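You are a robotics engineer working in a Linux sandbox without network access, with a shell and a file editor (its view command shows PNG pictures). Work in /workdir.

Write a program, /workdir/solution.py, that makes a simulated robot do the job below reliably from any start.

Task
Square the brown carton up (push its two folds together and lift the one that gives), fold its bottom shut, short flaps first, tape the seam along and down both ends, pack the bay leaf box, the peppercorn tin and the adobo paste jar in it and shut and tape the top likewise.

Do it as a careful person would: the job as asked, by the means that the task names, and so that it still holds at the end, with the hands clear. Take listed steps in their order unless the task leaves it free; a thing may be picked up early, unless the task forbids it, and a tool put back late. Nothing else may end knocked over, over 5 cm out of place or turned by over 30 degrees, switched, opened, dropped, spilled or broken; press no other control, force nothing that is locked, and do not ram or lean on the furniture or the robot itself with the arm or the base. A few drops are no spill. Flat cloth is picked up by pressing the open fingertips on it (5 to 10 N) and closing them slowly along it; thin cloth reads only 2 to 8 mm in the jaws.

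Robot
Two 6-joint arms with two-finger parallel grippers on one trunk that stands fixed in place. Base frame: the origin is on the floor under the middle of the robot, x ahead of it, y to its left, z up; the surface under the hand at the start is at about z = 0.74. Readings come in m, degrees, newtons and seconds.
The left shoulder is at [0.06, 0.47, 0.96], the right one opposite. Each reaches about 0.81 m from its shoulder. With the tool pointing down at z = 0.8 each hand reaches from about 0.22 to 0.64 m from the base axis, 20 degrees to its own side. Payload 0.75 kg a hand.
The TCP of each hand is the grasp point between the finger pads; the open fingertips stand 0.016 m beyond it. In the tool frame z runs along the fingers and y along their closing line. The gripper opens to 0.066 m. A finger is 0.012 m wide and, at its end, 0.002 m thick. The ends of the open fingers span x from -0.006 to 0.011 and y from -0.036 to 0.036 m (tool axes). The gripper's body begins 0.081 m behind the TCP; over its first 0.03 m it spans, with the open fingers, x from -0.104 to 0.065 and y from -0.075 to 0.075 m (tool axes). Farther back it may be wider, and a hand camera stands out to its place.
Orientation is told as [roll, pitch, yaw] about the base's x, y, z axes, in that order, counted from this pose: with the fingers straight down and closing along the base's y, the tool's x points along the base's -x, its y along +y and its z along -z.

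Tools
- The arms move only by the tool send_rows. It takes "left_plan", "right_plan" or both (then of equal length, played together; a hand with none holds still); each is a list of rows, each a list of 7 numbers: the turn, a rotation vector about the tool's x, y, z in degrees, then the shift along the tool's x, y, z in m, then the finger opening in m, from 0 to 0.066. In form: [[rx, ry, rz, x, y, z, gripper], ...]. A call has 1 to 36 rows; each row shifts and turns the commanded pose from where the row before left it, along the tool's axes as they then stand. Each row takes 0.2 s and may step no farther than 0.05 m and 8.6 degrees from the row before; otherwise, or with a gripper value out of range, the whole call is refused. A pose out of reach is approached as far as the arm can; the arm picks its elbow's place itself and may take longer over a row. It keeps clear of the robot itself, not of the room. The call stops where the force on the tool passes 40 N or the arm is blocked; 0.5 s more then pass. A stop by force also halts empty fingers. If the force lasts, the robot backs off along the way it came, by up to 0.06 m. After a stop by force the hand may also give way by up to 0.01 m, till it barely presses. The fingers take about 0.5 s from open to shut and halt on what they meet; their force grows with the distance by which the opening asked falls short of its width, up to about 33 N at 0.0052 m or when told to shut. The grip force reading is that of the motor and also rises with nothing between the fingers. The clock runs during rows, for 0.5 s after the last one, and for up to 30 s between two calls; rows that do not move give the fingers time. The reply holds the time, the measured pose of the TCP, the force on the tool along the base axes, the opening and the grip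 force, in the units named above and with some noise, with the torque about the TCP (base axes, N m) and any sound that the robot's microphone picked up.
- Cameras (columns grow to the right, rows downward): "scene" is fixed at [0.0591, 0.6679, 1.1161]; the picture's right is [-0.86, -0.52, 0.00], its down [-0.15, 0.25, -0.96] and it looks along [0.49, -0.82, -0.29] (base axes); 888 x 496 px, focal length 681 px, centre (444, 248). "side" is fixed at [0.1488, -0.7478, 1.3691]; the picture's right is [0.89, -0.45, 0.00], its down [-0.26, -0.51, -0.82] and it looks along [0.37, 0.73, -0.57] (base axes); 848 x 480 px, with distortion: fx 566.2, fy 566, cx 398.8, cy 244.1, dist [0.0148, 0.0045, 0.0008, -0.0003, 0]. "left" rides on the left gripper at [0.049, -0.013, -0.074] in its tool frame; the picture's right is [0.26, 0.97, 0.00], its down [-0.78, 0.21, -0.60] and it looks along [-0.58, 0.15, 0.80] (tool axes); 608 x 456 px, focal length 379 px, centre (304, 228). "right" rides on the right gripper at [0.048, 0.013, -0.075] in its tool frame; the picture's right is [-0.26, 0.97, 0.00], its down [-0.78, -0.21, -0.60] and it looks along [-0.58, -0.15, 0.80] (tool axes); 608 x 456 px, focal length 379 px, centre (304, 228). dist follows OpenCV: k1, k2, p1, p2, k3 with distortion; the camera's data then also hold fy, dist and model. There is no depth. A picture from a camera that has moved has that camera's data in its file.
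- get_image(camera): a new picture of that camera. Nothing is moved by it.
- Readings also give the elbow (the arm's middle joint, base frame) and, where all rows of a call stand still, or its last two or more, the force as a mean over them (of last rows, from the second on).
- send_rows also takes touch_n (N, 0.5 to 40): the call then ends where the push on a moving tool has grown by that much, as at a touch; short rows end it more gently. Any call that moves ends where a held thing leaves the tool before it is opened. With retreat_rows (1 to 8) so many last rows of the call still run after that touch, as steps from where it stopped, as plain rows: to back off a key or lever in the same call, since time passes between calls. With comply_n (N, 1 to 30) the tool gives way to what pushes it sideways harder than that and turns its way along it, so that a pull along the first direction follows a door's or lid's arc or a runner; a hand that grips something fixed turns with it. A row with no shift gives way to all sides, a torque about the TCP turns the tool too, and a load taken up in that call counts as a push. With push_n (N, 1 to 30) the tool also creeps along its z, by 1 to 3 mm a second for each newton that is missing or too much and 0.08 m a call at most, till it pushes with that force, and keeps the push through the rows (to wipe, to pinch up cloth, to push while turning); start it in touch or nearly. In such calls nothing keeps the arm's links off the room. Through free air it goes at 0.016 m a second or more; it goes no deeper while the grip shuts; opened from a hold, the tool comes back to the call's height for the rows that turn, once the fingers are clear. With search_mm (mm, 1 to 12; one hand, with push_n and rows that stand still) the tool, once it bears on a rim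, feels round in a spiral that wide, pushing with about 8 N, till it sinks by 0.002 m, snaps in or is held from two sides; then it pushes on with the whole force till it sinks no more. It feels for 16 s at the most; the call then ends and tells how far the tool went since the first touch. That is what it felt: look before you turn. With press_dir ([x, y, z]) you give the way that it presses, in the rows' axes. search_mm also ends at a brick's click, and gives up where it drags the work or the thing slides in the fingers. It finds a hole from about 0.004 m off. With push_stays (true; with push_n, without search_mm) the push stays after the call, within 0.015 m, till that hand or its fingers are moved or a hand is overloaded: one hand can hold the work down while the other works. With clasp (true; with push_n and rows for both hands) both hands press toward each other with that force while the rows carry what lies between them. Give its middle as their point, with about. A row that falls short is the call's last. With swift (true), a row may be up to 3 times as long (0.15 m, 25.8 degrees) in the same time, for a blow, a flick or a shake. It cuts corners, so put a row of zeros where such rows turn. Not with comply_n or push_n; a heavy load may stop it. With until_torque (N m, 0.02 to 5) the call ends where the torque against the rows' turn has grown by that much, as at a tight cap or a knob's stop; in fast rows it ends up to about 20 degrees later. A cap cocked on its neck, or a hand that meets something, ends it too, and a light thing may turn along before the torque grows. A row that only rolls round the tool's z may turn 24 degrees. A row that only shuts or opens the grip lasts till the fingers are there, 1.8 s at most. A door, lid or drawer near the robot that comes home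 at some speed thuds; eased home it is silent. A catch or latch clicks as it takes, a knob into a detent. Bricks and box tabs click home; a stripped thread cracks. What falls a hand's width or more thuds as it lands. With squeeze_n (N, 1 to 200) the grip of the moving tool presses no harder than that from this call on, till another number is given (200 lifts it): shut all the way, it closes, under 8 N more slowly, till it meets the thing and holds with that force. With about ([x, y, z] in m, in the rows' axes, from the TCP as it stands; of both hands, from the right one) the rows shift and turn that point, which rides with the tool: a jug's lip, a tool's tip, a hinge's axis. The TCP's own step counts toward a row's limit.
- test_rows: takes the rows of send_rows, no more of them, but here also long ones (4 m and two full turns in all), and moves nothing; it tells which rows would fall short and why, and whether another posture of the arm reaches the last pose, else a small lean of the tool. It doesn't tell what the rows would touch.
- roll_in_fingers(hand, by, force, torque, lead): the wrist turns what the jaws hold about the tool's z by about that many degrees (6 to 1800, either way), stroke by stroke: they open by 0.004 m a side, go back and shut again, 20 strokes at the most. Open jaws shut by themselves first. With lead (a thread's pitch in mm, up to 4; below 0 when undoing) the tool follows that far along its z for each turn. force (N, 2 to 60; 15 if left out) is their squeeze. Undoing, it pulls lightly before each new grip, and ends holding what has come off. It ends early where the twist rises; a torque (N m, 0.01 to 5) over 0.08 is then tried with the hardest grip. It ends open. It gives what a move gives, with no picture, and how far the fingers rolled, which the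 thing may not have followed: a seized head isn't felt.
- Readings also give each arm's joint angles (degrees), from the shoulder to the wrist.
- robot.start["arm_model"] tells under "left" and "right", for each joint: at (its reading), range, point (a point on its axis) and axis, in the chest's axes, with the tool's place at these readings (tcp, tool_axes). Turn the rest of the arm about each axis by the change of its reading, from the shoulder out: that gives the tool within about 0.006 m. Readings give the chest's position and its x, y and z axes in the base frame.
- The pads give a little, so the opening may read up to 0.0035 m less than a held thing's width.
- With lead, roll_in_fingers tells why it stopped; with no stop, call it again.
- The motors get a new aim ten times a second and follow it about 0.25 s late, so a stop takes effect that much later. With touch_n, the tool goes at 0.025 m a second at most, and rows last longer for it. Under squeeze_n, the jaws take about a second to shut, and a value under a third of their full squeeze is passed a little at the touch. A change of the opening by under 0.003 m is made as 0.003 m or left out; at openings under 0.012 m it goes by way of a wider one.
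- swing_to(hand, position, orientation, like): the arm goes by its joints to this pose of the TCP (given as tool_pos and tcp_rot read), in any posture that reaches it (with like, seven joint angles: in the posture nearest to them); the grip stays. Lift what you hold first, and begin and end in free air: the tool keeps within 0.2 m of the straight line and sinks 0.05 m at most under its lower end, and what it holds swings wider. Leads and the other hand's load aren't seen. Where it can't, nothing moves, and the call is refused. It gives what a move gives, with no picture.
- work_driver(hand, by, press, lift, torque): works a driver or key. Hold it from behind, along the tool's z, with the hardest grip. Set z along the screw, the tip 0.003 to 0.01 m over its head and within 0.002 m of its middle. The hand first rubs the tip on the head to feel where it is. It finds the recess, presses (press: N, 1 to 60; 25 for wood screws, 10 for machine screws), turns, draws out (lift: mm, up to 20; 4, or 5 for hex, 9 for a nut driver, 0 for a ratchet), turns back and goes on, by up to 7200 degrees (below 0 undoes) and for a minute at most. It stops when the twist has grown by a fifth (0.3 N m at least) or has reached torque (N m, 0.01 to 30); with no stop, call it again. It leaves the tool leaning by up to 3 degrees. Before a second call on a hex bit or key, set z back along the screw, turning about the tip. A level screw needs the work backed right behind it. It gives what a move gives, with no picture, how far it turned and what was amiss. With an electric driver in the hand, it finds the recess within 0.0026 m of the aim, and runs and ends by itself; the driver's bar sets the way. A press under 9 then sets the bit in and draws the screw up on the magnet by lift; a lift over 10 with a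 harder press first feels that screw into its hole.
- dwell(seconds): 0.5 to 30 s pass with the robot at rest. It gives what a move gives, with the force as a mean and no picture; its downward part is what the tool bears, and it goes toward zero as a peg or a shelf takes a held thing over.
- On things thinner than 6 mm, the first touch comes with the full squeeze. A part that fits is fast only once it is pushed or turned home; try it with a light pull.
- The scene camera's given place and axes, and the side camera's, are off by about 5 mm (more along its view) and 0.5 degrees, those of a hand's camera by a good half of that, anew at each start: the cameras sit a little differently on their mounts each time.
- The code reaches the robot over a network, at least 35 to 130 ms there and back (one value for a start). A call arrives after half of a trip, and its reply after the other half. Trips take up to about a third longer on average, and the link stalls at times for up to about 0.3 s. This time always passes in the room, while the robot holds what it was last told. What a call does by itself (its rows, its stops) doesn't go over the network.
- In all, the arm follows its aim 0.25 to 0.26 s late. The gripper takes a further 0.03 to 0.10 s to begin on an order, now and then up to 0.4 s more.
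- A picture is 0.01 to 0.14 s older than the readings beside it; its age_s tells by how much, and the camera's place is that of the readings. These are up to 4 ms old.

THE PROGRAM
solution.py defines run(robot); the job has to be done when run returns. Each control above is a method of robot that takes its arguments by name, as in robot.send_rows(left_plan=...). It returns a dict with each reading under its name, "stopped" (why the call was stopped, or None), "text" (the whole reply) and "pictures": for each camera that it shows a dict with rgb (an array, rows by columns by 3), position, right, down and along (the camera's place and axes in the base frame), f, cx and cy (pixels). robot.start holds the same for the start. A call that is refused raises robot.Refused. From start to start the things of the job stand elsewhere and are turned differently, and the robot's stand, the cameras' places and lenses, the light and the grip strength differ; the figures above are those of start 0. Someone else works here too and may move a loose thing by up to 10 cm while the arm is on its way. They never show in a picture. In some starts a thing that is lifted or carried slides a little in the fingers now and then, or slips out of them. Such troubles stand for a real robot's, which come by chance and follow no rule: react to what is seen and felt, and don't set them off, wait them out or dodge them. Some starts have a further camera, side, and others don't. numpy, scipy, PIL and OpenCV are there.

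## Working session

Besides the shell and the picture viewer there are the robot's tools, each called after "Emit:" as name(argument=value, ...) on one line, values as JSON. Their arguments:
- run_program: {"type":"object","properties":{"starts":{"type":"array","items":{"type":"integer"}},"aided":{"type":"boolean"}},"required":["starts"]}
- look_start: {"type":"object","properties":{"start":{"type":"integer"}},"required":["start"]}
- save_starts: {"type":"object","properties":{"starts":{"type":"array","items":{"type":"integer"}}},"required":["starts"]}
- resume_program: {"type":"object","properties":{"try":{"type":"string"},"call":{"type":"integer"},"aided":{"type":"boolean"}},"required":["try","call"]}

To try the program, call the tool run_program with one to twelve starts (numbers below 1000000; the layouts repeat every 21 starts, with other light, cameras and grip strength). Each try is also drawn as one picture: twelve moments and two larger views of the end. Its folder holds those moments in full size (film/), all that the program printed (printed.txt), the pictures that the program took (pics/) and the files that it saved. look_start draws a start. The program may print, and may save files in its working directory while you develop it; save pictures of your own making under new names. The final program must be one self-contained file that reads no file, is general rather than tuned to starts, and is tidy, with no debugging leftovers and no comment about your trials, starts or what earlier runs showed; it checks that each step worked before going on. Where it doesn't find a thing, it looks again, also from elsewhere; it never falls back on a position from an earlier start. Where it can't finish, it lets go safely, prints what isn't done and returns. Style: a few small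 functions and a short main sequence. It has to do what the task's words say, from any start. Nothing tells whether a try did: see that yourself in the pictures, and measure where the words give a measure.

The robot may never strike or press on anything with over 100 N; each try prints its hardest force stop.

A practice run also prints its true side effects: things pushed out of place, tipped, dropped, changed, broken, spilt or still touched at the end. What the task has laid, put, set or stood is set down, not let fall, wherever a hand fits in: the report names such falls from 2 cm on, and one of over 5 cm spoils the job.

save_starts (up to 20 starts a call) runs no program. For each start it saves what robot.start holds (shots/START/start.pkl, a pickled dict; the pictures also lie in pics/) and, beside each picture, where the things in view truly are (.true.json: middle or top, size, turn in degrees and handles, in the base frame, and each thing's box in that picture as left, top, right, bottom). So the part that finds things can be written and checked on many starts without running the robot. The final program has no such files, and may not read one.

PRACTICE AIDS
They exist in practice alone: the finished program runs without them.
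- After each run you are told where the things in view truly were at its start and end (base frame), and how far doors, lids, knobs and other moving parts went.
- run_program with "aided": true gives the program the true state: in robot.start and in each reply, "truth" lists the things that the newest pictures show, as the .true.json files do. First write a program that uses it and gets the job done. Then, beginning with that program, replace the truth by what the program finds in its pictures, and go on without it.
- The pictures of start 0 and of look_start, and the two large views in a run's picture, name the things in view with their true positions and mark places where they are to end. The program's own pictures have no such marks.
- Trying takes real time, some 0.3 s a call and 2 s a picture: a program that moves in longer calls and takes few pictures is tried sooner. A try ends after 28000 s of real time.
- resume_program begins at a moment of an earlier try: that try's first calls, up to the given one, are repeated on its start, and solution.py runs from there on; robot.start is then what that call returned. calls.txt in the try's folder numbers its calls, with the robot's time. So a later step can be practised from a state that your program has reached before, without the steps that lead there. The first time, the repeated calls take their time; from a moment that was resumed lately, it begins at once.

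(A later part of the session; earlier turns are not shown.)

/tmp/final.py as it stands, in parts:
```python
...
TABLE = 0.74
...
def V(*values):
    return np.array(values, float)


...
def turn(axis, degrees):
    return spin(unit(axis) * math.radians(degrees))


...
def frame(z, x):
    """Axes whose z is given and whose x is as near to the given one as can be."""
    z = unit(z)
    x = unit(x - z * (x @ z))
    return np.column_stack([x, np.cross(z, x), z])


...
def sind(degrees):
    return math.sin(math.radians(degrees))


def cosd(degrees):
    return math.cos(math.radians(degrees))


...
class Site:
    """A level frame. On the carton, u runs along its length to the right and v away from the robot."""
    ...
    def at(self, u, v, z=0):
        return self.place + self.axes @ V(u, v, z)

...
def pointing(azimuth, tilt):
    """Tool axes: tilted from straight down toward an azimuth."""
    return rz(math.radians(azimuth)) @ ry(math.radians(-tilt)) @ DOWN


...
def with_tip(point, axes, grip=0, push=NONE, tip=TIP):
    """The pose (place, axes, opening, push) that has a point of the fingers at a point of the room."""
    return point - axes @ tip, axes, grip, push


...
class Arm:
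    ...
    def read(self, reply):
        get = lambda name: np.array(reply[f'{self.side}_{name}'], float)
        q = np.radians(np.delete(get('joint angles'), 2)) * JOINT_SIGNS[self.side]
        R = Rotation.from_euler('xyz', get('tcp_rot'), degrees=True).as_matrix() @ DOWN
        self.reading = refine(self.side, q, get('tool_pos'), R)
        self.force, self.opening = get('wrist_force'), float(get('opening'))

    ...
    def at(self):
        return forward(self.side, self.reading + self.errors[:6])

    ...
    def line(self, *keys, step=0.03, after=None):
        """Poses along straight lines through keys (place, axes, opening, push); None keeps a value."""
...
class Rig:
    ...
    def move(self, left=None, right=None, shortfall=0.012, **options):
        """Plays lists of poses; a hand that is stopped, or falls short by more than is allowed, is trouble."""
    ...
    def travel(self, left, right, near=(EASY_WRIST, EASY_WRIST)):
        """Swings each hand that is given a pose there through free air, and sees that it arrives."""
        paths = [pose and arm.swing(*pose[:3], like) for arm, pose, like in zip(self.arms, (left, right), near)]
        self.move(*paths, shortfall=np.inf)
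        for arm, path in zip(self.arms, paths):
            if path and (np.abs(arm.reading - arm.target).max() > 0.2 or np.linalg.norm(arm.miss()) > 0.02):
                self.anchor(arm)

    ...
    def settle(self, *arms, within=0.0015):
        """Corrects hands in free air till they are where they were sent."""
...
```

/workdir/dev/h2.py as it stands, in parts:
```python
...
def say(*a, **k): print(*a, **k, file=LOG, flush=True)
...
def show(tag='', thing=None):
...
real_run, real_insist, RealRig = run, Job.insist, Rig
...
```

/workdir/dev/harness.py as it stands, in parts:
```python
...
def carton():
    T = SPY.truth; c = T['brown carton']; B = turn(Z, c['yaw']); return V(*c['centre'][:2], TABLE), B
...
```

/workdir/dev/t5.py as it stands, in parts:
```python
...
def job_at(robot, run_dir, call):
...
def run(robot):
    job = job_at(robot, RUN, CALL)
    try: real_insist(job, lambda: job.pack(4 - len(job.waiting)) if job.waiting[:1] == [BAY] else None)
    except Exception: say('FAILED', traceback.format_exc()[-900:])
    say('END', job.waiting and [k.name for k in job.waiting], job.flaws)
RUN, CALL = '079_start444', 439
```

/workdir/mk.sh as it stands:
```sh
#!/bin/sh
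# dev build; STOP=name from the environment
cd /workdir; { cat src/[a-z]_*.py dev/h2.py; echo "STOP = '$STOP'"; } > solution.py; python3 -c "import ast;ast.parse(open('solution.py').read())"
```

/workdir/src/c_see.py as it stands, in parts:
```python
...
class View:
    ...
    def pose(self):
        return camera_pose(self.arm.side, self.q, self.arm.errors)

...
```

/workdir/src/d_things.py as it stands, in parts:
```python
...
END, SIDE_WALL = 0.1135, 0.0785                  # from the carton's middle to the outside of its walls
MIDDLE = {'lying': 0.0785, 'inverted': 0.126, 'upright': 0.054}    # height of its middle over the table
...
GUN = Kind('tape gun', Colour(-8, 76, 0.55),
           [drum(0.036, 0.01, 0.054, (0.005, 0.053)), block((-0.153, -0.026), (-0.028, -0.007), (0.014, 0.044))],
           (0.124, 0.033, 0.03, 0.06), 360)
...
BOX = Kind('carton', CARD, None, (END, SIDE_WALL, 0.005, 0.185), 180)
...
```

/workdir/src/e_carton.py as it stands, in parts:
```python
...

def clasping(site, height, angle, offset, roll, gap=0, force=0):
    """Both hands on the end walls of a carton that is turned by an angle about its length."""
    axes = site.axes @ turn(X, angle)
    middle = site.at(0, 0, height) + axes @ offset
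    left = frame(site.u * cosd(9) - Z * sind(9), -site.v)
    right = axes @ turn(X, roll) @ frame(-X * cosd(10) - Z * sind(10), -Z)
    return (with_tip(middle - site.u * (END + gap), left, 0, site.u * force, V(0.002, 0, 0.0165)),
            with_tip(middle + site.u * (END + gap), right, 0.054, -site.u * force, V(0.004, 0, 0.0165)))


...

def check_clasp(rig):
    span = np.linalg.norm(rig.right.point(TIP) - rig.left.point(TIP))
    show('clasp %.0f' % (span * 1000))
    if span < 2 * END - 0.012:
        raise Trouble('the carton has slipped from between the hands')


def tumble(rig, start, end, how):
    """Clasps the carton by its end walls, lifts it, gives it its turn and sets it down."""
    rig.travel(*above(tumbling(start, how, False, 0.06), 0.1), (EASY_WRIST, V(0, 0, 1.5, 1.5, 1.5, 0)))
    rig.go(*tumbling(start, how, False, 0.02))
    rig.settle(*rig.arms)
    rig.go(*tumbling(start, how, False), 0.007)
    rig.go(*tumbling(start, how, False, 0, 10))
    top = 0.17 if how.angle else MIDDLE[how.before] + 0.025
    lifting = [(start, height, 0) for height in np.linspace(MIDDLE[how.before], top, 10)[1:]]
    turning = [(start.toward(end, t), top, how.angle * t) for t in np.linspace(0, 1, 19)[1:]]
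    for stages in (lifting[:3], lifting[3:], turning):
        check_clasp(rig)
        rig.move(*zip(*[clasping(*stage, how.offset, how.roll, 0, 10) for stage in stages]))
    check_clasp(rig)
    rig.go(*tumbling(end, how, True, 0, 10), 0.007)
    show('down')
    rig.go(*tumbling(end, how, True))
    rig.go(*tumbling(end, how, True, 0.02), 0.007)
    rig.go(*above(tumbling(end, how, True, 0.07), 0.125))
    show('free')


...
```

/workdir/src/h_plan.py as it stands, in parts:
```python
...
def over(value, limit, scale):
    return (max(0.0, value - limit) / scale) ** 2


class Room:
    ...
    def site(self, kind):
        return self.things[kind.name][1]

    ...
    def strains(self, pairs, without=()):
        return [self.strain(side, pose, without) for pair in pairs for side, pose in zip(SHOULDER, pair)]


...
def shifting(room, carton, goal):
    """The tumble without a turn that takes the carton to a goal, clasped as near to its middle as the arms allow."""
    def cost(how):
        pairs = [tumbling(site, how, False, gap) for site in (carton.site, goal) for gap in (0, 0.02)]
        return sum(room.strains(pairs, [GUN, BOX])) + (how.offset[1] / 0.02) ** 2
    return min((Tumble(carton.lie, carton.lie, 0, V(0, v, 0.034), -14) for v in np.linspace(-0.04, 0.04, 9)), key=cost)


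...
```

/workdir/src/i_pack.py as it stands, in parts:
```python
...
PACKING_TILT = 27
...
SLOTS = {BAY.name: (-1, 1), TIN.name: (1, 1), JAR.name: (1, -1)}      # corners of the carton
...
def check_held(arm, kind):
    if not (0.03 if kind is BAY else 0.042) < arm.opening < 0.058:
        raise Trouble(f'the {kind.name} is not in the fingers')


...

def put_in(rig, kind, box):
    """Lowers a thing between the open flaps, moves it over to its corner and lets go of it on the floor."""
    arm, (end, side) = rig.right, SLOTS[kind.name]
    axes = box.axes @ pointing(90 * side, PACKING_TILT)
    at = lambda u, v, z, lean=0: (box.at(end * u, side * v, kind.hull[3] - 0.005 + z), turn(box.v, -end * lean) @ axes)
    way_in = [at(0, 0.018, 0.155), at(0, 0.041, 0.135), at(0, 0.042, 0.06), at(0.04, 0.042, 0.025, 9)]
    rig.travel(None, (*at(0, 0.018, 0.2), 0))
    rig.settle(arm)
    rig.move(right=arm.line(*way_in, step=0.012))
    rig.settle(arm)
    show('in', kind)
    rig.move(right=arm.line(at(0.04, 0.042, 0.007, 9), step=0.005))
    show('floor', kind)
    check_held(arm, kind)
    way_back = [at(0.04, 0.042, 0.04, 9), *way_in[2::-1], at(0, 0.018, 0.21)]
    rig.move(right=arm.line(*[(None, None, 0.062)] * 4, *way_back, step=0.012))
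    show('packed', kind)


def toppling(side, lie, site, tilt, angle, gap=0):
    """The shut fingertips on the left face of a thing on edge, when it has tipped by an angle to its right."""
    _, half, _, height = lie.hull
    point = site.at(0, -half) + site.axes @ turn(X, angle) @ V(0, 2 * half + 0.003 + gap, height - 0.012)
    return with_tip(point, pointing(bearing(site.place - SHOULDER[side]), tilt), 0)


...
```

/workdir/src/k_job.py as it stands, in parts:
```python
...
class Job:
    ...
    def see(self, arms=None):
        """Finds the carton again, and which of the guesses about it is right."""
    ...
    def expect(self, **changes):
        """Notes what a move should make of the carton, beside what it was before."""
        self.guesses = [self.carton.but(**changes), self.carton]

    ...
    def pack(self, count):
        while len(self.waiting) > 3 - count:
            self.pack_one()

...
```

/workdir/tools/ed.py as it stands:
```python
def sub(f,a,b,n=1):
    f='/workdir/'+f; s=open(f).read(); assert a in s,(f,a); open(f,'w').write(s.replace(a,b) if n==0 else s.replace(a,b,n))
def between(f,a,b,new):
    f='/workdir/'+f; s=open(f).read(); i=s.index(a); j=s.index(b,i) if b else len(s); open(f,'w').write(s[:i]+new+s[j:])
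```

```bash
cd /workdir && cat dev/h2.py | cut -c1-200; cat dev/res.py | cut -c1-200
```

```text
import os, pickle, time, traceback, io
np.set_printoptions(precision=3, suppress=True, linewidth=170)
DRY = False
FITS = []
LOG = open('log.txt', 'w')
def say(*a, **k): print(*a, **k, file=LOG, flush=True)
class Spy:
    def __init__(s, robot, first=0):
        s.robot = robot; s.start = robot.start; s.Refused = robot.Refused; s.n = first; s.log = []; s.truth = {}; s.rig = None; s.rep = robot.start; s.note('start', {}, robot.start)
    def note(s, name, kw, rep):
        for t in rep.get('truth', []):
            n = t['name'].replace('brown carton ', ''); old = s.truth.get(n)
            if old and 'centre' in t and n in ('bay leaf box', 'peppercorn tin', 'adobo paste jar', 'pink tray', 'leaflet', 'red tape gun', 'brown carton'):
                far = all(np.linalg.norm(V(*r[h + '_tool_pos']) - c) > (0.13 if 'tin' in n or 'jar' in n or 'bay' in n else 0.22) for r in (rep, s.rep) if 'left_tool_pos' in r for h in ('left', 'right
                if (far or n in ('pink tray', 'leaflet')) and np.linalg.norm(V(*t['centre']) - old['centre']) > 0.006: say('    MOVED', n, old['centre'], t['centre'], old['yaw'], t['yaw'], t['tilt'], 
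            s.truth[n] = dict(t, call=s.n)
        if 'left_tool_pos' in rep: s.rep = rep
        arms = {a.side: pickle.loads(pickle.dumps(a.__dict__)) for a in (s.rig.left, s.rig.right)} if s.rig else None
        s.log.append(dict(call=s.n, name=name, kw={k: v for k, v in kw.items() if 'plan' not in k}, arms=arms,
                          rep={k: ({c: {a: b for a, b in p.items() if a != 'rgb'} for c, p in v.items()} if k == 'pictures' else v) for k, v in rep.items()}))
        if name not in ('start', 'get_image'):
            for line in rep['text'].split('\n'):
                if line.strip() and not line.startswith(('t:', 'left_', 'right_', 'chest', 'left joints', 'right joints', 'truth', 'stops so far')): say('    call', s.n, line[:230])
    def __getattr__(s, name):
        def call(**kw):
            rep = getattr(s.robot, name)(**kw); s.n += 1; s.note(name, kw, rep); return rep
        return call
NAMES = {'tray': 'pink tray', 'tape gun': 'red tape gun', 'flat carton': 'brown carton'}
def told(kind, site, text):
    T = SPY.truth; out = ['      saw', kind.name, site.place[:2], '%.1f' % site.yaw]
    if kind is BOX and 'left wall' in T and 'right wall' in T:
        a, b = V(*T['left wall']['centre']), V(*T['right wall']['centre']); t = dict(centre=(a + b) / 2, yaw=bearing(b - a), call=min(T['left wall']['call'], T['right wall']['call']))
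        text += ' w %.1f' % T['left wall']['now'] + ' | ' + ' | '.join(FITS); FITS.clear()
    else: t = T.get(NAMES.get(kind.name, kind.name))
    if t:
        c = V(*t['centre']) + (heading(t['yaw']) * 0.075 if kind is FLAT else 0)
        out += ['err', ((site.place - c)[:2] * 1000).round().astype(int), '%.1f' % ((site.yaw - t['yaw'] + 90) % 180 - 90) if kind.period else '', 'old' if t['call'] < SPY.n - 4 else '']
    say(*out, text)
def peek(arm): SPY.rig.look(arm)
def show(tag='', thing=None):
    T = SPY.truth; g = lambda n: T.get(n, {}).get('now'); c = T.get('brown carton', {}); r = SPY.rig
    f = lambda v: '/'.join('-' if x is None else f'{x:.0f}' for x in v)
    out = [f"[{SPY.n}] {tag} t={SPY.rep['t']:.0f}"] + [f"{a.side[0]}:e{f((a.at[0] - a.goal[0]) * 1000)} F{f(a.force)} o{a.opening * 1000:.0f}" + (f' J{f(np.degrees(a.reading - a.target))}' if np.abs(a
    if T: out += ['w', g('left wall'), 'b', f([g(n + ' bottom flap') for n in ('left', 'right', 'front', 'back')]), 't', f([g(n + ' top flap') for n in ('left', 'right', 'front', 'back')]), f(V(*c.get
    t = T.get('red tape gun' if thing == 1 else thing.name) if thing else None
    if t:
        arm = min(r.arms, key=lambda a: np.linalg.norm(a.at[0] - t['centre'])); p, R = arm.at
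        out += ['|', f(V(*t['centre']) * 1000), f([t['yaw'], t['tilt']]), 'in hand', f(R.T @ (V(*t['centre']) - p) * 1000), 'old' if t['call'] != SPY.n else '']
    say(*out)
NAMES_OF_STEPS = 'survey plan square upend b_tape1 b_spin b_tape2 back stand pack1 pack2 pack3 t_tape1 t_spin t_tape2 gun'.split()
real_run, real_insist, RealRig = run, Job.insist, Rig
def insist(job, step, times=8):
    if times == 1: return real_insist(job, step, 1)
    SPY.job = job; real_insist(job, step); name = NAMES_OF_STEPS.pop(0); say('CHECKPOINT', name, SPY.n, 't=%.0f' % SPY.rep['t'])
    if name == STOP: raise SystemError('stop')
Job.insist = insist
def Rig(robot):
    SPY.rig = RealRig(robot); return SPY.rig
def run(robot):
    global SPY
    SPY = Spy(robot)
    try: real_run(SPY)
    except Exception: say('FAILED', *[l for l in traceback.format_exc().split('\n') if 'File' in l or 'Error' in l or 'Trouble' in l][-6:], sep='\n')
    finally: pickle.dump(SPY.log, open('log.pkl', 'wb'))
def restore(robot, run_dir, call):
    global SPY
    SPY = Spy(robot, call); L = pickle.load(open(f'/workdir/runs/{run_dir}/log.pkl', 'rb')); e = [e for e in L if e['call'] == call][-1]
    SPY.start = e['rep']; rig = Rig(SPY)
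    for a in rig.arms: a.__dict__.update(pickle.loads(pickle.dumps(e['arms'][a.side]))); a.read(e['rep'])
    return rig
def film(rig, n, cam='side', name='red tape gun', pause=0):
    for i in range(n):
        r = rig.robot.get_image(camera=cam); t = [t for t in r.get('truth', []) if t['name'] == name]
        say('   film', r.get('t'), t and (t[0]['centre'], t[0]['yaw'], t[0]['tilt']))
        if pause: time.sleep(pause)
```

```bash
cd /workdir && grep -h -E "TROUBLE.*put_in" runs/0[5-8]*/log.txt | cut -c1-70 | sort | uniq -c | sort -rn | head; cat > /tmp/e1.py <<'EOF'
exec(open('tools/ed.py').read())
between('src/i_pack.py', 'def put_in(rig, kind, box):', 'def toppling(', '''def in_carton(kind, box, u, v, z, lean=0):
    """The pose that holds a thing so far toward its corner of the carton, and so high over the floor."""
    end, side = SLOTS[kind.name]
    axes = turn(box.v, -end * lean) @ box.axes @ pointing(90 * side, PACKING_TILT)
    return box.at(end * u, side * v, kind.hull[3] - 0.005 + z), axes


def put_in(rig, kind, box):
    """Lowers a thing between the open flaps and lets go of it in its corner; the hand always leaves as it came."""
    arm = rig.right
    way = [in_carton(kind, box, *stage) for stage in
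           ((0, 0.018, 0.2), (0, 0.018, 0.155), (0, 0.041, 0.135), (0, 0.042, 0.06), (0.04, 0.042, 0.025, 9))]
    way_back = [in_carton(kind, box, 0.04, 0.042, 0.04, 9), *way[-2::-1]]
    rig.travel(None, (*way[0], 0))
    rig.settle(arm)
    try:
        rig.move(right=arm.line(*way[1:], step=0.012))
        rig.settle(arm)
        show('in', kind)
        rig.move(right=arm.line(in_carton(kind, box, 0.04, 0.042, 0.007, 9), step=0.005))
        show('floor', kind)
        check_held(arm, kind)
        rig.move(right=arm.line(*[(None, None, 0.062)] * 3))
    finally:
        rig.move(right=arm.line(*[pose for pose in way_back if pose[0][2] > arm.at[0][2]], step=0.012))
    show('packed', kind)


''')
EOF
cat tools/ed.py; python3 /tmp/e1.py; grep -n "def toppling" -B3 -A2 src/i_pack.py
```

```text
      1 TROUBLE the right hand cannot reach [ 0.47  -0.192  0.99 ] @ ['<lambda
      1 TROUBLE stopped in row 8 (right hand): the held thing left the tool; t
      1 TROUBLE stopped in row 5 (right hand): the force on the tool passed it
def sub(f,a,b,n=1):
    f='/workdir/'+f; s=open(f).read(); assert a in s,(f,a); open(f,'w').write(s.replace(a,b) if n==0 else s.replace(a,b,n))
def between(f,a,b,new):
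    f='/workdir/'+f; s=open(f).read(); i=s.index(a); j=s.index(b,i) if b else len(s); open(f,'w').write(s[:i]+new+s[j:])
167-    show('packed', kind)
168-
169-
170:def toppling(side, lie, site, tilt, angle, gap=0):
171-    """The shut fingertips on the left face of a thing on edge, when it has tipped by an angle to its right."""
172-    _, half, _, height = lie.hull
```

```bash
cd /workdir && for d in runs/07[49]_* runs/08[25]_*; do s=$(sed -n '1,/CHECKPOINT plan/p' $d/log.txt | grep ' site ' | sed -n 6p); echo "$(basename $d) $s"; done | sort -k4 | cut -c1-120 | awk '{print}' | sort -t[ -k2 -r | head -20
```

```text
085_start474     site [ 0.477 -0.195] -98 cost 5.1 {0: 1.6, 2: 1.1, 5: 0.8} 
074_start411     site [ 0.477 -0.191] -98 cost 4.6 {0: 0.9, 2: 1.1, 5: 1.1} 
082_start455     site [ 0.474 -0.241] -90 cost 4.7 {2: 0.6} 
085_start476     site [ 0.474 -0.241] -90 cost 4.6 {} 
074_start413     site [ 0.474 -0.24 ] -90 cost 4.8 {2: 0.6} 
082_start453     site [ 0.474 -0.191] -98 cost 4.5 {0: 0.5, 2: 1.7, 5: 1.0} 
085_start470     site [ 0.466 -0.195] -98 cost 2.0 {} 
079_start449     site [ 0.459 -0.214] -98 cost 3.3 {0: 0.9, 2: 1.4} 
079_start448     site [ 0.459 -0.214] -97 cost 1.6 {2: 0.5} 
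085_start469     site [ 0.459 -0.21 ] -98 cost 1.7 {2: 0.6} 
074_start416     site [ 0.444 -0.221] -98 cost 3.9 {0: 0.9, 4: 1.6} 
082_start458     site [ 0.444 -0.221] -98 cost 3.8 {0: 1.1, 4: 1.4} 
082_start459     site [ 0.429 -0.199] -97 cost 0.2 {} 
074_start417     site [ 0.429 -0.199] -97 cost 0.2 {} 
085_start472     site [ 0.429 -0.18 ] -98 cost 0.0 {} 
085_start468     site [ 0.429 -0.18 ] -98 cost 0.0 {} 
082_start464     site [ 0.429 -0.18 ] -98 cost 0.0 {} 
082_start462     site [ 0.429 -0.18 ] -98 cost 0.0 {} 
079_start451     site [ 0.429 -0.18 ] -98 cost 0.0 {} 
079_start447     site [ 0.429 -0.18 ] -98 cost 0.0 {} 
```

```bash
cd /workdir && cat > /tmp/e2.py <<'EOF'
exec(open('tools/ed.py').read())
between('src/i_pack.py', 'def in_carton(', '    way_back = [in_carton', '''def in_carton(kind, box, u, v, z, lean=0):
    """The pose that holds a thing so far toward its corner and so high; on the near side it is steeper, to reach."""
    end, side = SLOTS[kind.name]
    tilt = PACKING_TILT - 13 * (side < 0 and z > 0.15)
    axes = turn(box.v, -end * lean) @ box.axes @ pointing(90 * side, tilt)
    return box.at(end * u, side * v, kind.hull[3] - 0.005 + z), axes


def put_in(rig, kind, box):
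    """Lowers a thing between the open flaps and lets go of it in its corner; the hand always leaves as it came."""
    arm = rig.right
    way = [in_carton(kind, box, *stage) for stage in
           ((0, 0.018, 0.205), (0, 0.018, 0.155), (0, 0.041, 0.135), (0, 0.042, 0.06), (0.04, 0.042, 0.025, 9))]
''')
between('src/e_carton.py', 'def clasping(', 'def check_clasp(', '''# How the carton lies before and after, its turn about its length, where it is clasped, the right hand's roll and the
# left hand's dip.
Tumble = namedtuple('Tumble', 'before after angle offset roll dip', defaults=[9])
UPEND = Tumble('lying', 'inverted', -90, V(0, -0.02, 0.04), -24)
LAY_BACK = Tumble('inverted', 'lying', 90, V(0, 0.04, 0.018), -114)
STAND_UP = Tumble('lying', 'upright', 90, V(0, 0.032, 0.035), -114)


def clasping(how, site, height, angle, gap=0, force=0):
    """Both hands on the end walls of a carton that is turned by an angle about its length."""
    axes = site.axes @ turn(X, angle)
    middle = site.at(0, 0, height) + axes @ how.offset
    left = frame(site.u * cosd(how.dip) - Z * sind(how.dip), -site.v)
    right = axes @ turn(X, how.roll) @ frame(-X * cosd(10) - Z * sind(10), -Z)
    return (with_tip(middle - site.u * (END + gap), left, 0, site.u * force, V(0.002, 0, 0.0165)),
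            with_tip(middle + site.u * (END + gap), right, 0.054, -site.u * force, V(0.004, 0, 0.0165)))


def tumbling(site, how, done, gap=0, force=0):
    """The clasp before or after a tumble."""
    return clasping(how, site, MIDDLE[how.after if done else how.before], how.angle * done, gap, force)


''')
sub('src/e_carton.py', 'clasping(*stage, how.offset, how.roll, 0, 10)', 'clasping(how, *stage, 0, 10)')
sub('src/h_plan.py', '''        return sum(room.strains(pairs, [GUN, BOX])) + (how.offset[1] / 0.02) ** 2
    return min((Tumble(carton.lie, carton.lie, 0, V(0, v, 0.034), -14) for v in np.linspace(-0.04, 0.04, 9)), key=cost)''',
'''        return sum(room.strains(pairs, [GUN, BOX])) + (how.offset[1] / 0.02) ** 2 + over(how.dip, 9, 8)
    return min((Tumble(carton.lie, carton.lie, 0, V(0, v, 0.034), -14, dip)
                for v in np.linspace(-0.04, 0.04, 9) for dip in (9, 17, 25, 33)), key=cost)''')
EOF
python3 /tmp/e2.py; grep -n "clasping" src/* tools/* dev/h2.py dry 2>/dev/null | cut -c1-150; cat dry; cat tools/lib.py | head -30
```

```text
src/e_carton.py:142:def clasping(how, site, height, angle, gap=0, force=0):
src/e_carton.py:154:    return clasping(how, site, MIDDLE[how.after if done else how.before], how.angle * done, gap, force)
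src/e_carton.py:176:        rig.move(*zip(*[clasping(how, *stage, 0, 10) for stage in stages]))
#!/bin/sh
cd /workdir; python3 tools/dry2.py "range(0,21,2)" $1 > /tmp/d0.txt 2>&1 & python3 tools/dry2.py "range(1,21,2)" $1 > /tmp/d1.txt 2>&1; wait; cat /tmp/d0.txt /tmp/d1.txt | cut -c1-600
import sys, pickle, json, glob, time
sys.path.insert(0,'/workdir/tools')
for _f in sorted(glob.glob('/workdir/src/[a-x]_*.py')): exec(compile(open(_f).read(),_f,'exec'))
np.set_printoptions(precision=4, suppress=True, linewidth=170)
from montage import montage
def layout(s):
    T={}
    for f in glob.glob(f'/workdir/shots/{s}/pics/*.true.json'):
        for t in json.load(open(f))['things']: T[t['name'].replace('brown carton ','')]=t
    i=T['inside']; B=turn(Z,i['yaw']); c=V(*i['top'][:2],TABLE)+B@V(0,0.0447,0)
    return T,c,i['yaw']
def rectify(view,o,ea,eb,ra,rb,res,grid=0.01,gamma=0.7):
    a=np.arange(ra[0],ra[1],res); b=np.arange(rb[1],rb[0],-res); A,B=np.meshgrid(a,b)
    u=view.pixels(o+A[...,None]*ea+B[...,None]*eb).astype(np.float32)
    im=cv2.remap(view.rgb,u[...,0],u[...,1],cv2.INTER_CUBIC); im=(255*(np.clip(im,0,255)/255.)**gamma).astype(np.uint8)
    if grid:
        ov=im.copy()
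        for k in range(int(np.ceil(ra[0]/grid)),int(ra[1]/grid)+1):
            x=int(round((k*grid-ra[0])/res)); cv2.line(ov,(x,0),(x,len(b)),(0,255,255) if k%5==0 else (0,90,255),1)
        for k in range(int(np.ceil(rb[0]/grid)),int(rb[1]/grid)+1):
            y=int(round((rb[1]-k*grid)/res)); cv2.line(ov,(0,y),(len(a),y),(0,255,255) if k%5==0 else (0,90,255),1)
        im=cv2.addWeighted(im,0.7,ov,0.3,0)
        for k in range(int(np.ceil(ra[0]/grid/5)),int(ra[1]/grid/5)+1): cv2.putText(im,str(int(round(k*5000*grid))),(int((k*5*grid-ra[0])/res),12),0,0.45,(255,255,0))
        for k in range(int(np.ceil(rb[0]/grid/5)),int(rb[1]/grid/5)+1): cv2.putText(im,str(int(round(k*5000*grid))),(0,int((rb[1]-k*5*grid)/res)),0,0.45,(255,255,0))
    return im
def loadpic(f):
    p=json.load(open(f.replace('.png','.json'))); p={k:np.array(v) if isinstance(v,list) else v for k,v in p.items()}; p['rgb']=cv2.imread(f)[...,::-1].copy(); return p
class FakeArm:
    def __init__(s,side,pic,errors,opening=OPEN,near=None):
        s.side=side; s.errors=errors; s.opening=opening; place,axes=mount(side)
```

```bash
cd /workdir && grep -n "CHECKPOINT pack" runs/085_start474/log.txt && sed -n '515,522p' runs/085_start474/calls.txt | cut -c1-120; python3 - <<'EOF'
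s=open('/tmp/t5.py').read()
i=s.index('def run(robot):')
open('/tmp/t5.py','w').write(s[:i]+'''def run(robot):
    job = job_at(robot, RUN, CALL)
    try:
        real_insist(job, lambda: job.pack(3))
        for dip, goal in ((33, Site(V(0.44, -0.2, TABLE), -104)), (25, Site(V(0.46, -0.17, TABLE), -108)), (17, Site(V(0.43, -0.2, TABLE), -98))):
            say('would choose', shifting(job.room, job.carton, goal))
            before = job.carton; job.expect(site=goal)
            tumble(job.rig, before.site, goal, Tumble('upright', 'upright', 0, V(0, 0, 0.034), -14, dip)); job.see()
    except Exception: say('FAILED', traceback.format_exc()[-900:])
    say('END', job.waiting and [k.name for k in job.waiting], job.flaws)
''')
EOF
```

```text
234:CHECKPOINT pack1 464 t=838
258:CHECKPOINT pack2 519 t=934
306:CHECKPOINT pack3 597 t=1076
515 929.0 s send_rows
516 929.0 s get_image
517 934.4 s send_rows
518 934.4 s get_image
519 934.5 s get_image
520 939.9 s send_rows
521 943.2 s send_rows
522 943.3 s get_image
```

```bash
cd /workdir && ./rs 085_start474 517
```

```text
(no output)
```

Emit:
resume_program(try="085_start474", call=517, aided=true)

```text
start 474: the program ran to its end; ended at 1004 s after 40 calls; force stops 0; side effects: none; picture: runs/086_start474/film.png
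truly, at the start (base frame, m): brown carton middle [0.495, -0.234, 0.742], turned -100.0 degrees; bay leaf box middle [0.56, 0.159, 0.762], turned -58.0 degrees; brown carton inside top [0.451, -0.227, 0.818], turned -100.0 degrees; peppercorn tin middle [0.489, 0.121, 0.764], turned -62.0 degrees; adobo paste jar middle [0.419, 0.083, 0.764], turned -62.0 degrees; brown carton left bottom flap middle [0.417, -0.185, 0.748], turned to 0.0 degrees (shut 90.0, open 0.0); brown carton front bottom flap middle [0.408, -0.219, 0.742], turned to 0.0 degrees (shut 90.0, open 0.0); pink tray middle [0.489, 0.121, 0.747], turned -62.0 degrees; brown carton back bottom flap middle [0.383, -0.367, 0.751], turned to 0.0 degrees (shut 90.0, open 0.0); brown carton left wall middle [0.501, -0.2, 0.748], turned to 2.0 degrees (shut 90.0, open 0.0); brown carton right bottom flap middle [0.381, -0.403, 0.744], turned to -0.0 degrees (shut 90.0, open 0.0); brown carton back wall middle [0.47, -0.382, 0.751], turned to 178.0 degrees (shut 90.0, open 0.0); brown carton right wall middle [0.465, -0.417, 0.744], turned to 2.0 degrees (shut 90.0, open 0.0); brown carton left top flap middle [0.585, -0.214, 0.748], turned to 0.0 degrees (shut 90.0, open 0.0); brown carton front top flap middle [0.583, -0.249, 0.742], turned to 0.0 degrees (shut 90.0, open 0.0); brown carton back top flap middle [0.558, -0.397, 0.751], turned to 0.0 degrees (shut 90.0, open 0.0)
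truly, at the end (base frame, m): brown carton middle [0.409, -0.185, 0.792], turned 82.0 degrees; bay leaf box middle [0.52, -0.155, 0.765], turned 172.0 degrees; brown carton inside top [0.485, -0.196, 0.748], turned 82.0 degrees; peppercorn tin middle [0.527, -0.244, 0.768], turned -126.0 degrees; adobo paste jar middle [0.447, -0.23, 0.768], turned 54.0 degrees; brown carton right top flap middle [0.5, -0.085, 0.877], turned to -0.0 degrees (shut 90.0, open 0.0); brown carton left wall middle [0.47, -0.306, 0.792], turned to 89.6 degrees (shut 90.0, open 0.0); brown carton left top flap middle [0.47, -0.306, 0.877], turned to 0.1 degrees (shut 90.0, open 0.0); brown carton right wall middle [0.501, -0.085, 0.792], turned to 89.6 degrees (shut 90.0, open 0.0); brown carton left bottom flap middle [0.475, -0.268, 0.746], turned to 89.9 degrees (shut 90.0, open 0.0); brown carton right bottom flap middle [0.495, -0.122, 0.746], turned to 89.9 degrees (shut 90.0, open 0.0); brown carton back top flap middle [0.561, -0.205, 0.881], turned to 0.8 degrees (shut 90.0, open 0.0); brown carton back wall middle [0.561, -0.206, 0.792], turned to 90.4 degrees (shut 90.0, open 0.0); brown carton front top flap middle [0.409, -0.185, 0.881], turned to 0.9 degrees (shut 90.0, open 0.0); brown carton back bottom flap middle [0.523, -0.2, 0.742], turned to 90.2 degrees (shut 90.0, open 0.0); brown carton front bottom flap middle [0.447, -0.19, 0.742], turned to 90.2 degrees (shut 90.0, open 0.0)
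truly, parts that move: brown carton left bottom flap turns from 90 (shut) to 0 (open) degrees: 0 at the start, 0 to 118.7 on the way, 89.9 at the end; brown carton front bottom flap turns from 90 (shut) to 0 (open) degrees: 0 at the start, 0 to 90.3 on the way, 90.2 at the end; brown carton back bottom flap turns from 90 (shut) to 0 (open) degrees: 0 at the start, 0 to 90.3 on the way, 90.2 at the end; brown carton left wall turns from 90 (shut) to 0 (open) degrees: 2 at the start, 2 to 135 on the way, 89.6 at the end; brown carton right bottom flap turns from 90 (shut) to 0 (open) degrees: -0 at the start, -0 to 115.4 on the way, 89.9 at the end; brown carton back wall turns from 90 (shut) to 0 (open) degrees: 178 at the start, 45 to 178 on the way, 90.4 at the end; brown carton right wall turns from 90 (shut) to 0 (open) degrees: 2 at the start, 2 to 135 on the way, 89.6 at the end; brown carton left top flap turns from 90 (shut) to 0 (open) degrees: 0 at the start, 0 to 0.1 on the way, 0.1 at the end
```

```bash
cd /workdir && cut -c1-230 runs/086_start474/log.txt | tail -30
```

```text
      saw adobo paste jar [0.42  0.084] -180.0 err [1 0]   share 0.80 views 1 h 0.045 px 11971
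      saw adobo paste jar [0.421 0.086] -180.0 err [2 2]   share 0.24 views 1 h 0.045 px 18459
      miss [-1.  2.  3.]
[534] gripped t=962 l:e-2/2/5 F3/-1/1 o66 r:e0/1/4 F3/5/-0 o51 w 89.6 b 90/90/90/90 t 0/-0/1/1 409/-185/792 82/90 | 419/84/765 -62/0 in hand 9/0/12 
[536] lifted t=966 l:e-3/2/5 F2/-1/0 o66 r:e-1/-0/-3 F2/3/-7 o51 w 89.6 b 90/90/90/90 t 0/-0/1/1 409/-185/792 82/90 | 418/83/957 -61/0 in hand 9/-0/12 
      kept adobo paste jar 29549 0.00
[544] in t=979 l:e-3/2/5 F2/-1/-1 o66 r:e-1/1/0 F3/2/-7 o51 w 89.6 b 90/90/90/90 t 0/-0/1/1 409/-185/792 82/90 | 439/-231/790 53/11 in hand 9/-0/13 
[545] floor t=980 l:e-3/2/5 F2/-1/-0 o66 r:e2/4/6 F-1/-0/6 o51 w 89.6 b 90/90/90/90 t 0/-0/1/1 409/-185/792 82/90 | 443/-228/778 53/11 in hand 9/0/13 
[547] packed t=986 l:e-3/2/5 F1/-0/-0 o66 r:e-1/-1/-1 F1/2/-5 o62 w 89.6 b 90/90/90/90 t 0/-0/1/1 409/-185/792 82/90 | 447/-230/768 54/0 in hand 37/39/213 
    inside [('bay', 4970), ('pep', 1722), ('ado', 1922)]
      saw carton [ 0.487 -0.195] -98.3 err [2 1] -0.3   w 89.6 | upr/-98/0.0/5/3/0/4 0.83 61.4k
would choose Tumble(before='upright', after='upright', angle=0, offset=array([ 0.   , -0.03 ,  0.034]), roll=-14, dip=17)
FAILED b.see()
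    ~~~~~~^^^^^^^^^^^^^^^^^^^^^^^^^^^^^^^^^^^^^^^^^^^^^^^^^^^^^^^^^^^^^^^^^^^^^^^^^^^^^^^^^^^^^^^
  File "solution.py", line 1141, in tumble
    rig.go(*tumbling(start, how, False), 0.007)
    ~~~~~~^^^^^^^^^^^^^^^^^^^^^^^^^^^^^^^^^^^^^
  File "solution.py", line 391, in go
    self.move(*[pose and arm.line(pose, step=step) for arm, pose in zip(self.arms, (left, right))])
    ~~~~~~~~~^^^^^^^^^^^^^^^^^^^^^^^^^^^^^^^^^^^^^^^^^^^^^^^^^^^^^^^^^^^^^^^^^^^^^^^^^^^^^^^^^^^^^^
  File "solution.py", line 370, in move
    paths = {arm: arm.steps(path) for arm, path in zip(self.arms, (left, right)) if path}
                  ~~~~~~~~~^^^^^^
  File "solution.py", line 291, in steps
    q = self.solve(p, R, q)
  File "solution.py", line 284, in solve
    raise Trouble(f'the {self.side} hand cannot reach {np.round(p, 3)}')
<run_path>.Trouble: the left hand cannot reach [ 0.51  -0.056  0.837]

END [] []
```

```bash
cd /workdir && python3 - <<'EOF'
s=open('/tmp/t5.py').read()
i=s.index('        for dip, goal')
j=s.index('    except Exception')
open('/tmp/t5.py','w').write(s[:i]+'''        for dip, goal in ((None, Site(V(0.44, -0.2, TABLE), -104)), (33, Site(V(0.42, -0.17, TABLE), -108)), (25, Site(V(0.44, -0.175, TABLE), -113)), (None, Site(V(0.43, -0.19, TABLE), -98))):
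            how = shifting(job.room, job.carton, goal); say('would choose', how)
            before = job.carton; job.expect(site=goal)
            tumble(job.rig, before.site, goal, how._replace(dip=dip) if dip else how); job.see()
'''+s[j:])
EOF
./rs 085_start474 517
```

```text
(no output)
```

Emit:
resume_program(try="085_start474", call=517, aided=true)

```text
start 474: the program ran to its end; ended at 1112 s after 99 calls; force stops 0; side effects: none; picture: runs/087_start474/film.png
truly, at the start (base frame, m): brown carton middle [0.495, -0.234, 0.742], turned -100.0 degrees; bay leaf box middle [0.56, 0.159, 0.762], turned -58.0 degrees; brown carton inside top [0.451, -0.227, 0.818], turned -100.0 degrees; peppercorn tin middle [0.489, 0.121, 0.764], turned -62.0 degrees; adobo paste jar middle [0.419, 0.083, 0.764], turned -62.0 degrees; brown carton left bottom flap middle [0.417, -0.185, 0.748], turned to 0.0 degrees (shut 90.0, open 0.0); brown carton front bottom flap middle [0.408, -0.219, 0.742], turned to 0.0 degrees (shut 90.0, open 0.0); pink tray middle [0.489, 0.121, 0.747], turned -62.0 degrees; brown carton back bottom flap middle [0.383, -0.367, 0.751], turned to 0.0 degrees (shut 90.0, open 0.0); brown carton left wall middle [0.501, -0.2, 0.748], turned to 2.0 degrees (shut 90.0, open 0.0); brown carton right bottom flap middle [0.381, -0.403, 0.744], turned to -0.0 degrees (shut 90.0, open 0.0); brown carton back wall middle [0.47, -0.382, 0.751], turned to 178.0 degrees (shut 90.0, open 0.0); brown carton right wall middle [0.465, -0.417, 0.744], turned to 2.0 degrees (shut 90.0, open 0.0); brown carton left top flap middle [0.585, -0.214, 0.748], turned to 0.0 degrees (shut 90.0, open 0.0); brown carton front top flap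 middle [0.583, -0.249, 0.742], turned to 0.0 degrees (shut 90.0, open 0.0); brown carton back top flap middle [0.558, -0.397, 0.751], turned to 0.0 degrees (shut 90.0, open 0.0)
truly, at the end (base frame, m): brown carton middle [0.349, -0.181, 0.792], turned 82.0 degrees; bay leaf box middle [0.462, -0.148, 0.765], turned 172.0 degrees; brown carton inside top [0.425, -0.192, 0.748], turned 82.0 degrees; peppercorn tin middle [0.468, -0.238, 0.768], turned -127.0 degrees; adobo paste jar middle [0.389, -0.221, 0.767], turned 54.0 degrees; brown carton left top flap middle [0.41, -0.301, 0.877], turned to 1.2 degrees (shut 90.0, open 0.0); brown carton right top flap middle [0.441, -0.081, 0.877], turned to 0.0 degrees (shut 90.0, open 0.0); brown carton front top flap middle [0.35, -0.181, 0.881], turned to 0.7 degrees (shut 90.0, open 0.0); brown carton back top flap middle [0.501, -0.201, 0.881], turned to 0.8 degrees (shut 90.0, open 0.0); brown carton left wall middle [0.41, -0.302, 0.792], turned to 89.6 degrees (shut 90.0, open 0.0); brown carton right wall middle [0.441, -0.081, 0.792], turned to 89.6 degrees (shut 90.0, open 0.0); brown carton back wall middle [0.502, -0.202, 0.792], turned to 90.4 degrees (shut 90.0, open 0.0); brown carton left bottom flap middle [0.415, -0.264, 0.745], turned to 89.7 degrees (shut 90.0, open 0.0); brown carton right bottom flap middle [0.436, -0.118, 0.745], turned to 89.7 degrees (shut 90.0, open 0.0); brown carton front bottom flap middle [0.387, -0.186, 0.742], turned to 90.0 degrees (shut 90.0, open 0.0); brown carton back bottom flap middle [0.464, -0.196, 0.742], turned to 90.0 degrees (shut 90.0, open 0.0)
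truly, parts that move: brown carton left bottom flap turns from 90 (shut) to 0 (open) degrees: 0 at the start, 0 to 89.9 on the way, 89.7 at the end; brown carton front bottom flap turns from 90 (shut) to 0 (open) degrees: 0 at the start, 0 to 90.2 on the way, 90 at the end; brown carton back bottom flap turns from 90 (shut) to 0 (open) degrees: 0 at the start, 0 to 90.2 on the way, 90 at the end; brown carton left wall turns from 90 (shut) to 0 (open) degrees: 2 at the start, 2 to 89.7 on the way, 89.6 at the end; brown carton right bottom flap turns from 90 (shut) to 0 (open) degrees: -0 at the start, -0 to 89.9 on the way, 89.7 at the end; brown carton back wall turns from 90 (shut) to 0 (open) degrees: 178 at the start, 90.3 to 178 on the way, 90.4 at the end; brown carton right wall turns from 90 (shut) to 0 (open) degrees: 2 at the start, 2 to 89.7 on the way, 89.6 at the end; brown carton left top flap turns from 90 (shut) to 0 (open) degrees: 0 at the start, 0 to 1.2 on the way, 1.2 at the end
```

```bash
cd /workdir && sed -n '/inside/,$p' runs/087_start474/log.txt | cut -c1-210
```

```text
    inside [('bay', 4918), ('pep', 1702), ('ado', 1918)]
      saw carton [ 0.487 -0.195] -98.3 err [2 0] -0.3   w 89.6 | upr/-98/0.0/5/3/-0/4 0.84 60.0k
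would choose Tumble(before='upright', after='upright', angle=0, offset=array([ 0.   , -0.03 ,  0.034]), roll=-14, dip=17)
[557] clasp 227 t=1006 l:e-1/-1/-2 F10/3/0 o0 r:e1/-1/0 F-2/-12/2 o53 w 89.7 b 90/90/90/90 t 0/-0/1/1 409/-184/792 82/90
[558] clasp 227 t=1007 l:e-1/-0/-5 F14/-2/-10 o0 r:e0/0/-3 F6/-10/-11 o53 w 89.7 b 90/90/90/90 t 0/-0/1/1 408/-184/796 82/91
[559] clasp 227 t=1009 l:e-3/0/-8 F19/-6/-12 o0 r:e-2/1/-3 F6/-9/-11 o53 w 89.7 b 90/90/90/90 t 0/-0/1/1 405/-185/810 82/92
[560] clasp 227 t=1013 l:e-4/2/-7 F19/-6/-10 o0 r:e-2/2/-2 F3/-9/-12 o53 w 89.7 b 90/90/90/90 t 0/0/1/1 357/-182/809 77/92
[561] down t=1015 l:e-0/-1/10 F-9/19/10 o0 r:e-1/0/1 F-9/-11/10 o53 w 89.7 b 90/90/90/90 t 0/0/1/1 361/-181/792 76/90
[564] free t=1018 l:e-0/2/-2 F14/-10/-5 o0 r:e-4/1/-3 F-1/0/-6 o53 w 89.6 b 90/90/90/90 t 0/0/1/1 362/-181/792 76/90
      saw carton [ 0.44  -0.198] -104.0 err [3 0] -0.0   w 89.6 | upr/-104/0.0/6/3/-0/4 0.89 62.2k | upr/-98/0.0/6/3/-0/4 0.89 62.2k
would choose Tumble(before='upright', after='upright', angle=0, offset=array([ 0.   , -0.02 ,  0.034]), roll=-14, dip=17)
[574] clasp 227 t=1037 l:e2/-1/2 F-1/12/1 o0 r:e-2/1/2 F-4/-9/-4 o53 w 89.7 b 90/90/90/90 t 0/0/1/1 364/-179/792 76/90
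[575] clasp 227 t=1038 l:e3/-1/2 F14/-1/-8 o0 r:e-1/1/-2 F3/-9/-12 o53 w 89.7 b 90/90/90/90 t 0/0/1/1 365/-180/795 76/90
[576] clasp 227 t=1040 l:e-1/1/-4 F6/4/-9 o0 r:e-3/2/-3 F4/-9/-11 o53 w 89.7 b 90/90/90/90 t 0/0/1/1 360/-179/810 76/92
    MOVED peppercorn tin [0.471, -0.249, 0.782] [0.446, -0.224, 0.782] -132.0 -136.0 4 calls 576 577
[577] clasp 227 t=1044 l:e-1/-0/-2 F15/-2/-9 o0 r:e-2/1/-1 F1/-11/-12 o53 w 89.7 b 90/90/90/90 t 0/0/1/1 341/-147/812 73/93
[578] down t=1046 l:e3/-0/10 F-9/22/9 o0 r:e0/1/4 F-9/-11/9 o53 w 89.7 b 90/90/90/90 t 1/0/1/1 346/-145/792 72/90
[581] free t=1050 l:e5/1/3 F6/-4/-4 o0 r:e-3/2/-2 F4/-0/-6 o53 w 89.7 b 90/90/90/90 t 1/0/1/1 348/-145/792 72/90
      saw carton [ 0.425 -0.169] -108.4 err [4 0] -0.2   w 89.7 | upr/-108/0.0/6/4/-1/5 0.86 62.8k | upr/-104/0.0/6/4/-1/4 0.85 62.8k
would choose Tumble(before='upright', after='upright', angle=0, offset=array([ 0.   , -0.04 ,  0.034]), roll=-14, dip=25)
[591] clasp 227 t=1068 l:e2/-1/3 F-9/19/5 o0 r:e4/-1/1 F-7/-11/-1 o53 w 89.7 b 90/90/90/90 t 1/0/1/1 351/-143/792 71/90
[592] clasp 228 t=1069 l:e2/-0/1 F9/3/-7 o0 r:e3/-1/-3 F1/-8/-13 o53 w 89.7 b 90/90/90/90 t 1/0/1/1 350/-143/795 71/90
[593] clasp 227 t=1071 l:e-3/1/-6 F11/0/-10 o0 r:e1/0/-2 F2/-8/-13 o53 w 89.7 b 90/90/90/90 t 1/0/1/1 344/-143/811 71/95
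    MOVED peppercorn tin [0.447, -0.222, 0.778] [0.457, -0.231, 0.777] -137.0 -142.0 6 calls 593 594
[594] clasp 227 t=1075 l:e-4/1/-2 F-14/20/2 o0 r:e1/-1/-2 F0/-10/-11 o53 w 89.7 b 90/90/90/90 t 1/0/1/1 362/-144/813 66/96
[595] down t=1076 l:e1/1/9 F-3/15/7 o0 r:e2/1/2 F-11/-11/10 o53 w 89.7 b 90/90/90/90 t 1/0/1/1 366/-142/792 67/90
[598] free t=1080 l:e-1/1/-1 F2/-2/-6 o0 r:e-3/3/-3 F2/1/-6 o53 w 89.7 b 90/90/90/90 t 1/0/1/1 367/-142/792 66/90
      saw carton [ 0.439 -0.173] -113.4 err [1 0] 0.3   w 89.7 | upr/-113/0.0/5/4/1/2 0.94 60.3k | upr/-108/0.0/5/4/1/2 0.94 60.3k
would choose Tumble(before='upright', after='upright', angle=0, offset=array([ 0.   , -0.04 ,  0.034]), roll=-14, dip=25)
[606] clasp 228 t=1093 l:e1/-0/-0 F9/3/0 o0 r:e0/-0/-3 F-7/-10/-0 o54 w 89.7 b 90/90/90/90 t 1/0/1/1 368/-142/792 66/90
[607] clasp 228 t=1094 l:e-0/0/-2 F18/-2/-8 o0 r:e1/-0/-4 F0/-8/-14 o54 w 89.7 b 90/90/90/90 t 1/0/1/1 368/-143/796 66/90
[608] clasp 227 t=1096 l:e-5/1/-7 F19/-4/-10 o0 r:e-3/0/-3 F0/-8/-14 o54 w 89.7 b 90/90/90/90 t 1/0/1/1 361/-143/810 67/92
    MOVED peppercorn tin [0.459, -0.23, 0.783] [0.463, -0.241, 0.781] -142.0 -127.0 5 calls 608 609
[609] clasp 227 t=1100 l:e-3/-2/-5 F14/-3/-9 o0 r:e-4/-1/-4 F-6/-5/3 o54 w 89.7 b 90/90/90/90 t 1/0/1/1 347/-182/811 82/93
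[610] down t=1101 l:e1/-3/9 F-5/15/10 o0 r:e-3/-2/-1 F-9/-11/8 o54 w 89.7 b 90/90/90/90 t 1/0/1/1 349/-181/792 82/90
[613] free t=1105 l:e3/2/-2 F11/-8/-5 o0 r:e-4/-1/-3 F-0/1/-7 o54 w 89.6 b 90/90/90/90 t 1/0/1/1 349/-181/792 82/90
      saw carton [ 0.429 -0.191] -98.1 err [3 1] -0.2   w 89.6 | upr/-98/0.0/5/5/-1/4 0.87 60.4k | upr/-113/0.0/5/5/-1/4 0.87 60.4k
END [] []
```

```bash
cd /workdir && ./mk.sh && time ./dry 2>&1 | grep -v -E "close_on|lift_up" | cut -c1-260 | head -60
```

```text
# 6 t 1064 calls 502 
# 16 t 1118 calls 517 t_tape1:fold_long_flaps:125 l platform 7; t_tape1:fold_long_flaps:134 l platform 7; t_spin:steer:203 l platform 5; t_spin:steer:205 l platform 5; t_spin:steer:206 l platform 9; t_spin:steer:209 l platform 9; t_spin:steer:203 l platform -2
# 18 t 1136 calls 522 
# 11 t 1123 calls 504 
# 15 t 1114 calls 504 t_spin:steer:203 l platform 11
real	3m14.674s
user	6m13.731s
sys	0m0.740s
```

```bash
cd /workdir && grep -n -E 'TROUBLE|MOVED (pink|leaf|red)|CHECKPOINT t_|tape gaps' runs/085_start471/log.txt | cut -c1-220; cat tools/clean.py
```

```text
139:    tape gaps 0.0 0.0
183:    tape gaps 0.0 0.0
362:    tape gaps 0.0 0.0
363:CHECKPOINT t_tape1 712 t=1274
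381:    MOVED pink tray [0.527, 0.047, 0.747] [0.56, 0.05, 0.747] 108.0 118.0 0 calls 740 766
383:CHECKPOINT t_spin 769 t=1381
411:TROUBLE the tape does not stick @ ['<lambda>', 'tape_end', 'tape_half']
446:    tape gaps 0.0 0.0
447:CHECKPOINT t_tape2 887 t=1583
"""Builds the final program from src/ without the development logging."""
import ast, glob, re, sys
text = '\n\n\n'.join(open(f).read().strip('\n') for f in sorted(glob.glob('/workdir/src/[a-z]_*.py'))) + '\n'
def debug(node):
    if not isinstance(node, ast.Expr): return False
    call = node.value.body if isinstance(node.value, ast.IfExp) else node.value
    return isinstance(call, ast.Call) and ast.unparse(call.func) in ('show', 'say', 'told', 'peek', 'FITS.append')
drop = {n for node in ast.walk(ast.parse(text)) if debug(node) for n in range(node.lineno, node.end_lineno + 1)}
text = '\n'.join(line for n, line in enumerate(text.split('\n'), 1) if n not in drop)
text = re.sub(r'\n{4,}', '\n\n\n', text)
tree = ast.parse(text)
assert not re.search(r'\b(show|say|told|peek|FITS|SPY|traceback|truth)\b[.(\[]', text)
open(sys.argv[1], 'w').write(text)
names = [n.id for n in ast.walk(tree) if isinstance(n, ast.Name) and isinstance(n.ctx, ast.Load)] + [n.attr for n in ast.walk(tree) if isinstance(n, ast.Attribute) and isinstance(n.ctx, ast.Load)]
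for node in ast.walk(tree):
    if isinstance(node, (ast.FunctionDef, ast.ClassDef)) and node.name not in names and node.name not in ('run', '__init__'): print('unused', node.name)
    if isinstance(node, ast.FunctionDef):
        loads = {n.id for n in ast.walk(node) if isinstance(n, ast.Name) and isinstance(n.ctx, ast.Load)}
        for n in ast.walk(node):
            name = n.id if isinstance(n, ast.Name) and isinstance(n.ctx, ast.Store) else n.arg if isinstance(n, ast.arg) else '_'
            if name not in loads and name not in ('_', 'self'): print('unused local', node.name, name)
for node in tree.body:
    if isinstance(node, ast.Assign):
        for n in ast.walk(node):
            if isinstance(n, ast.Name) and isinstance(n.ctx, ast.Store) and n.id not in names: print('unused global', n.id)
print(text.count('\n'), 'lines;', sum(len(l) > 120 for l in text.split('\n')), 'over 120')
```

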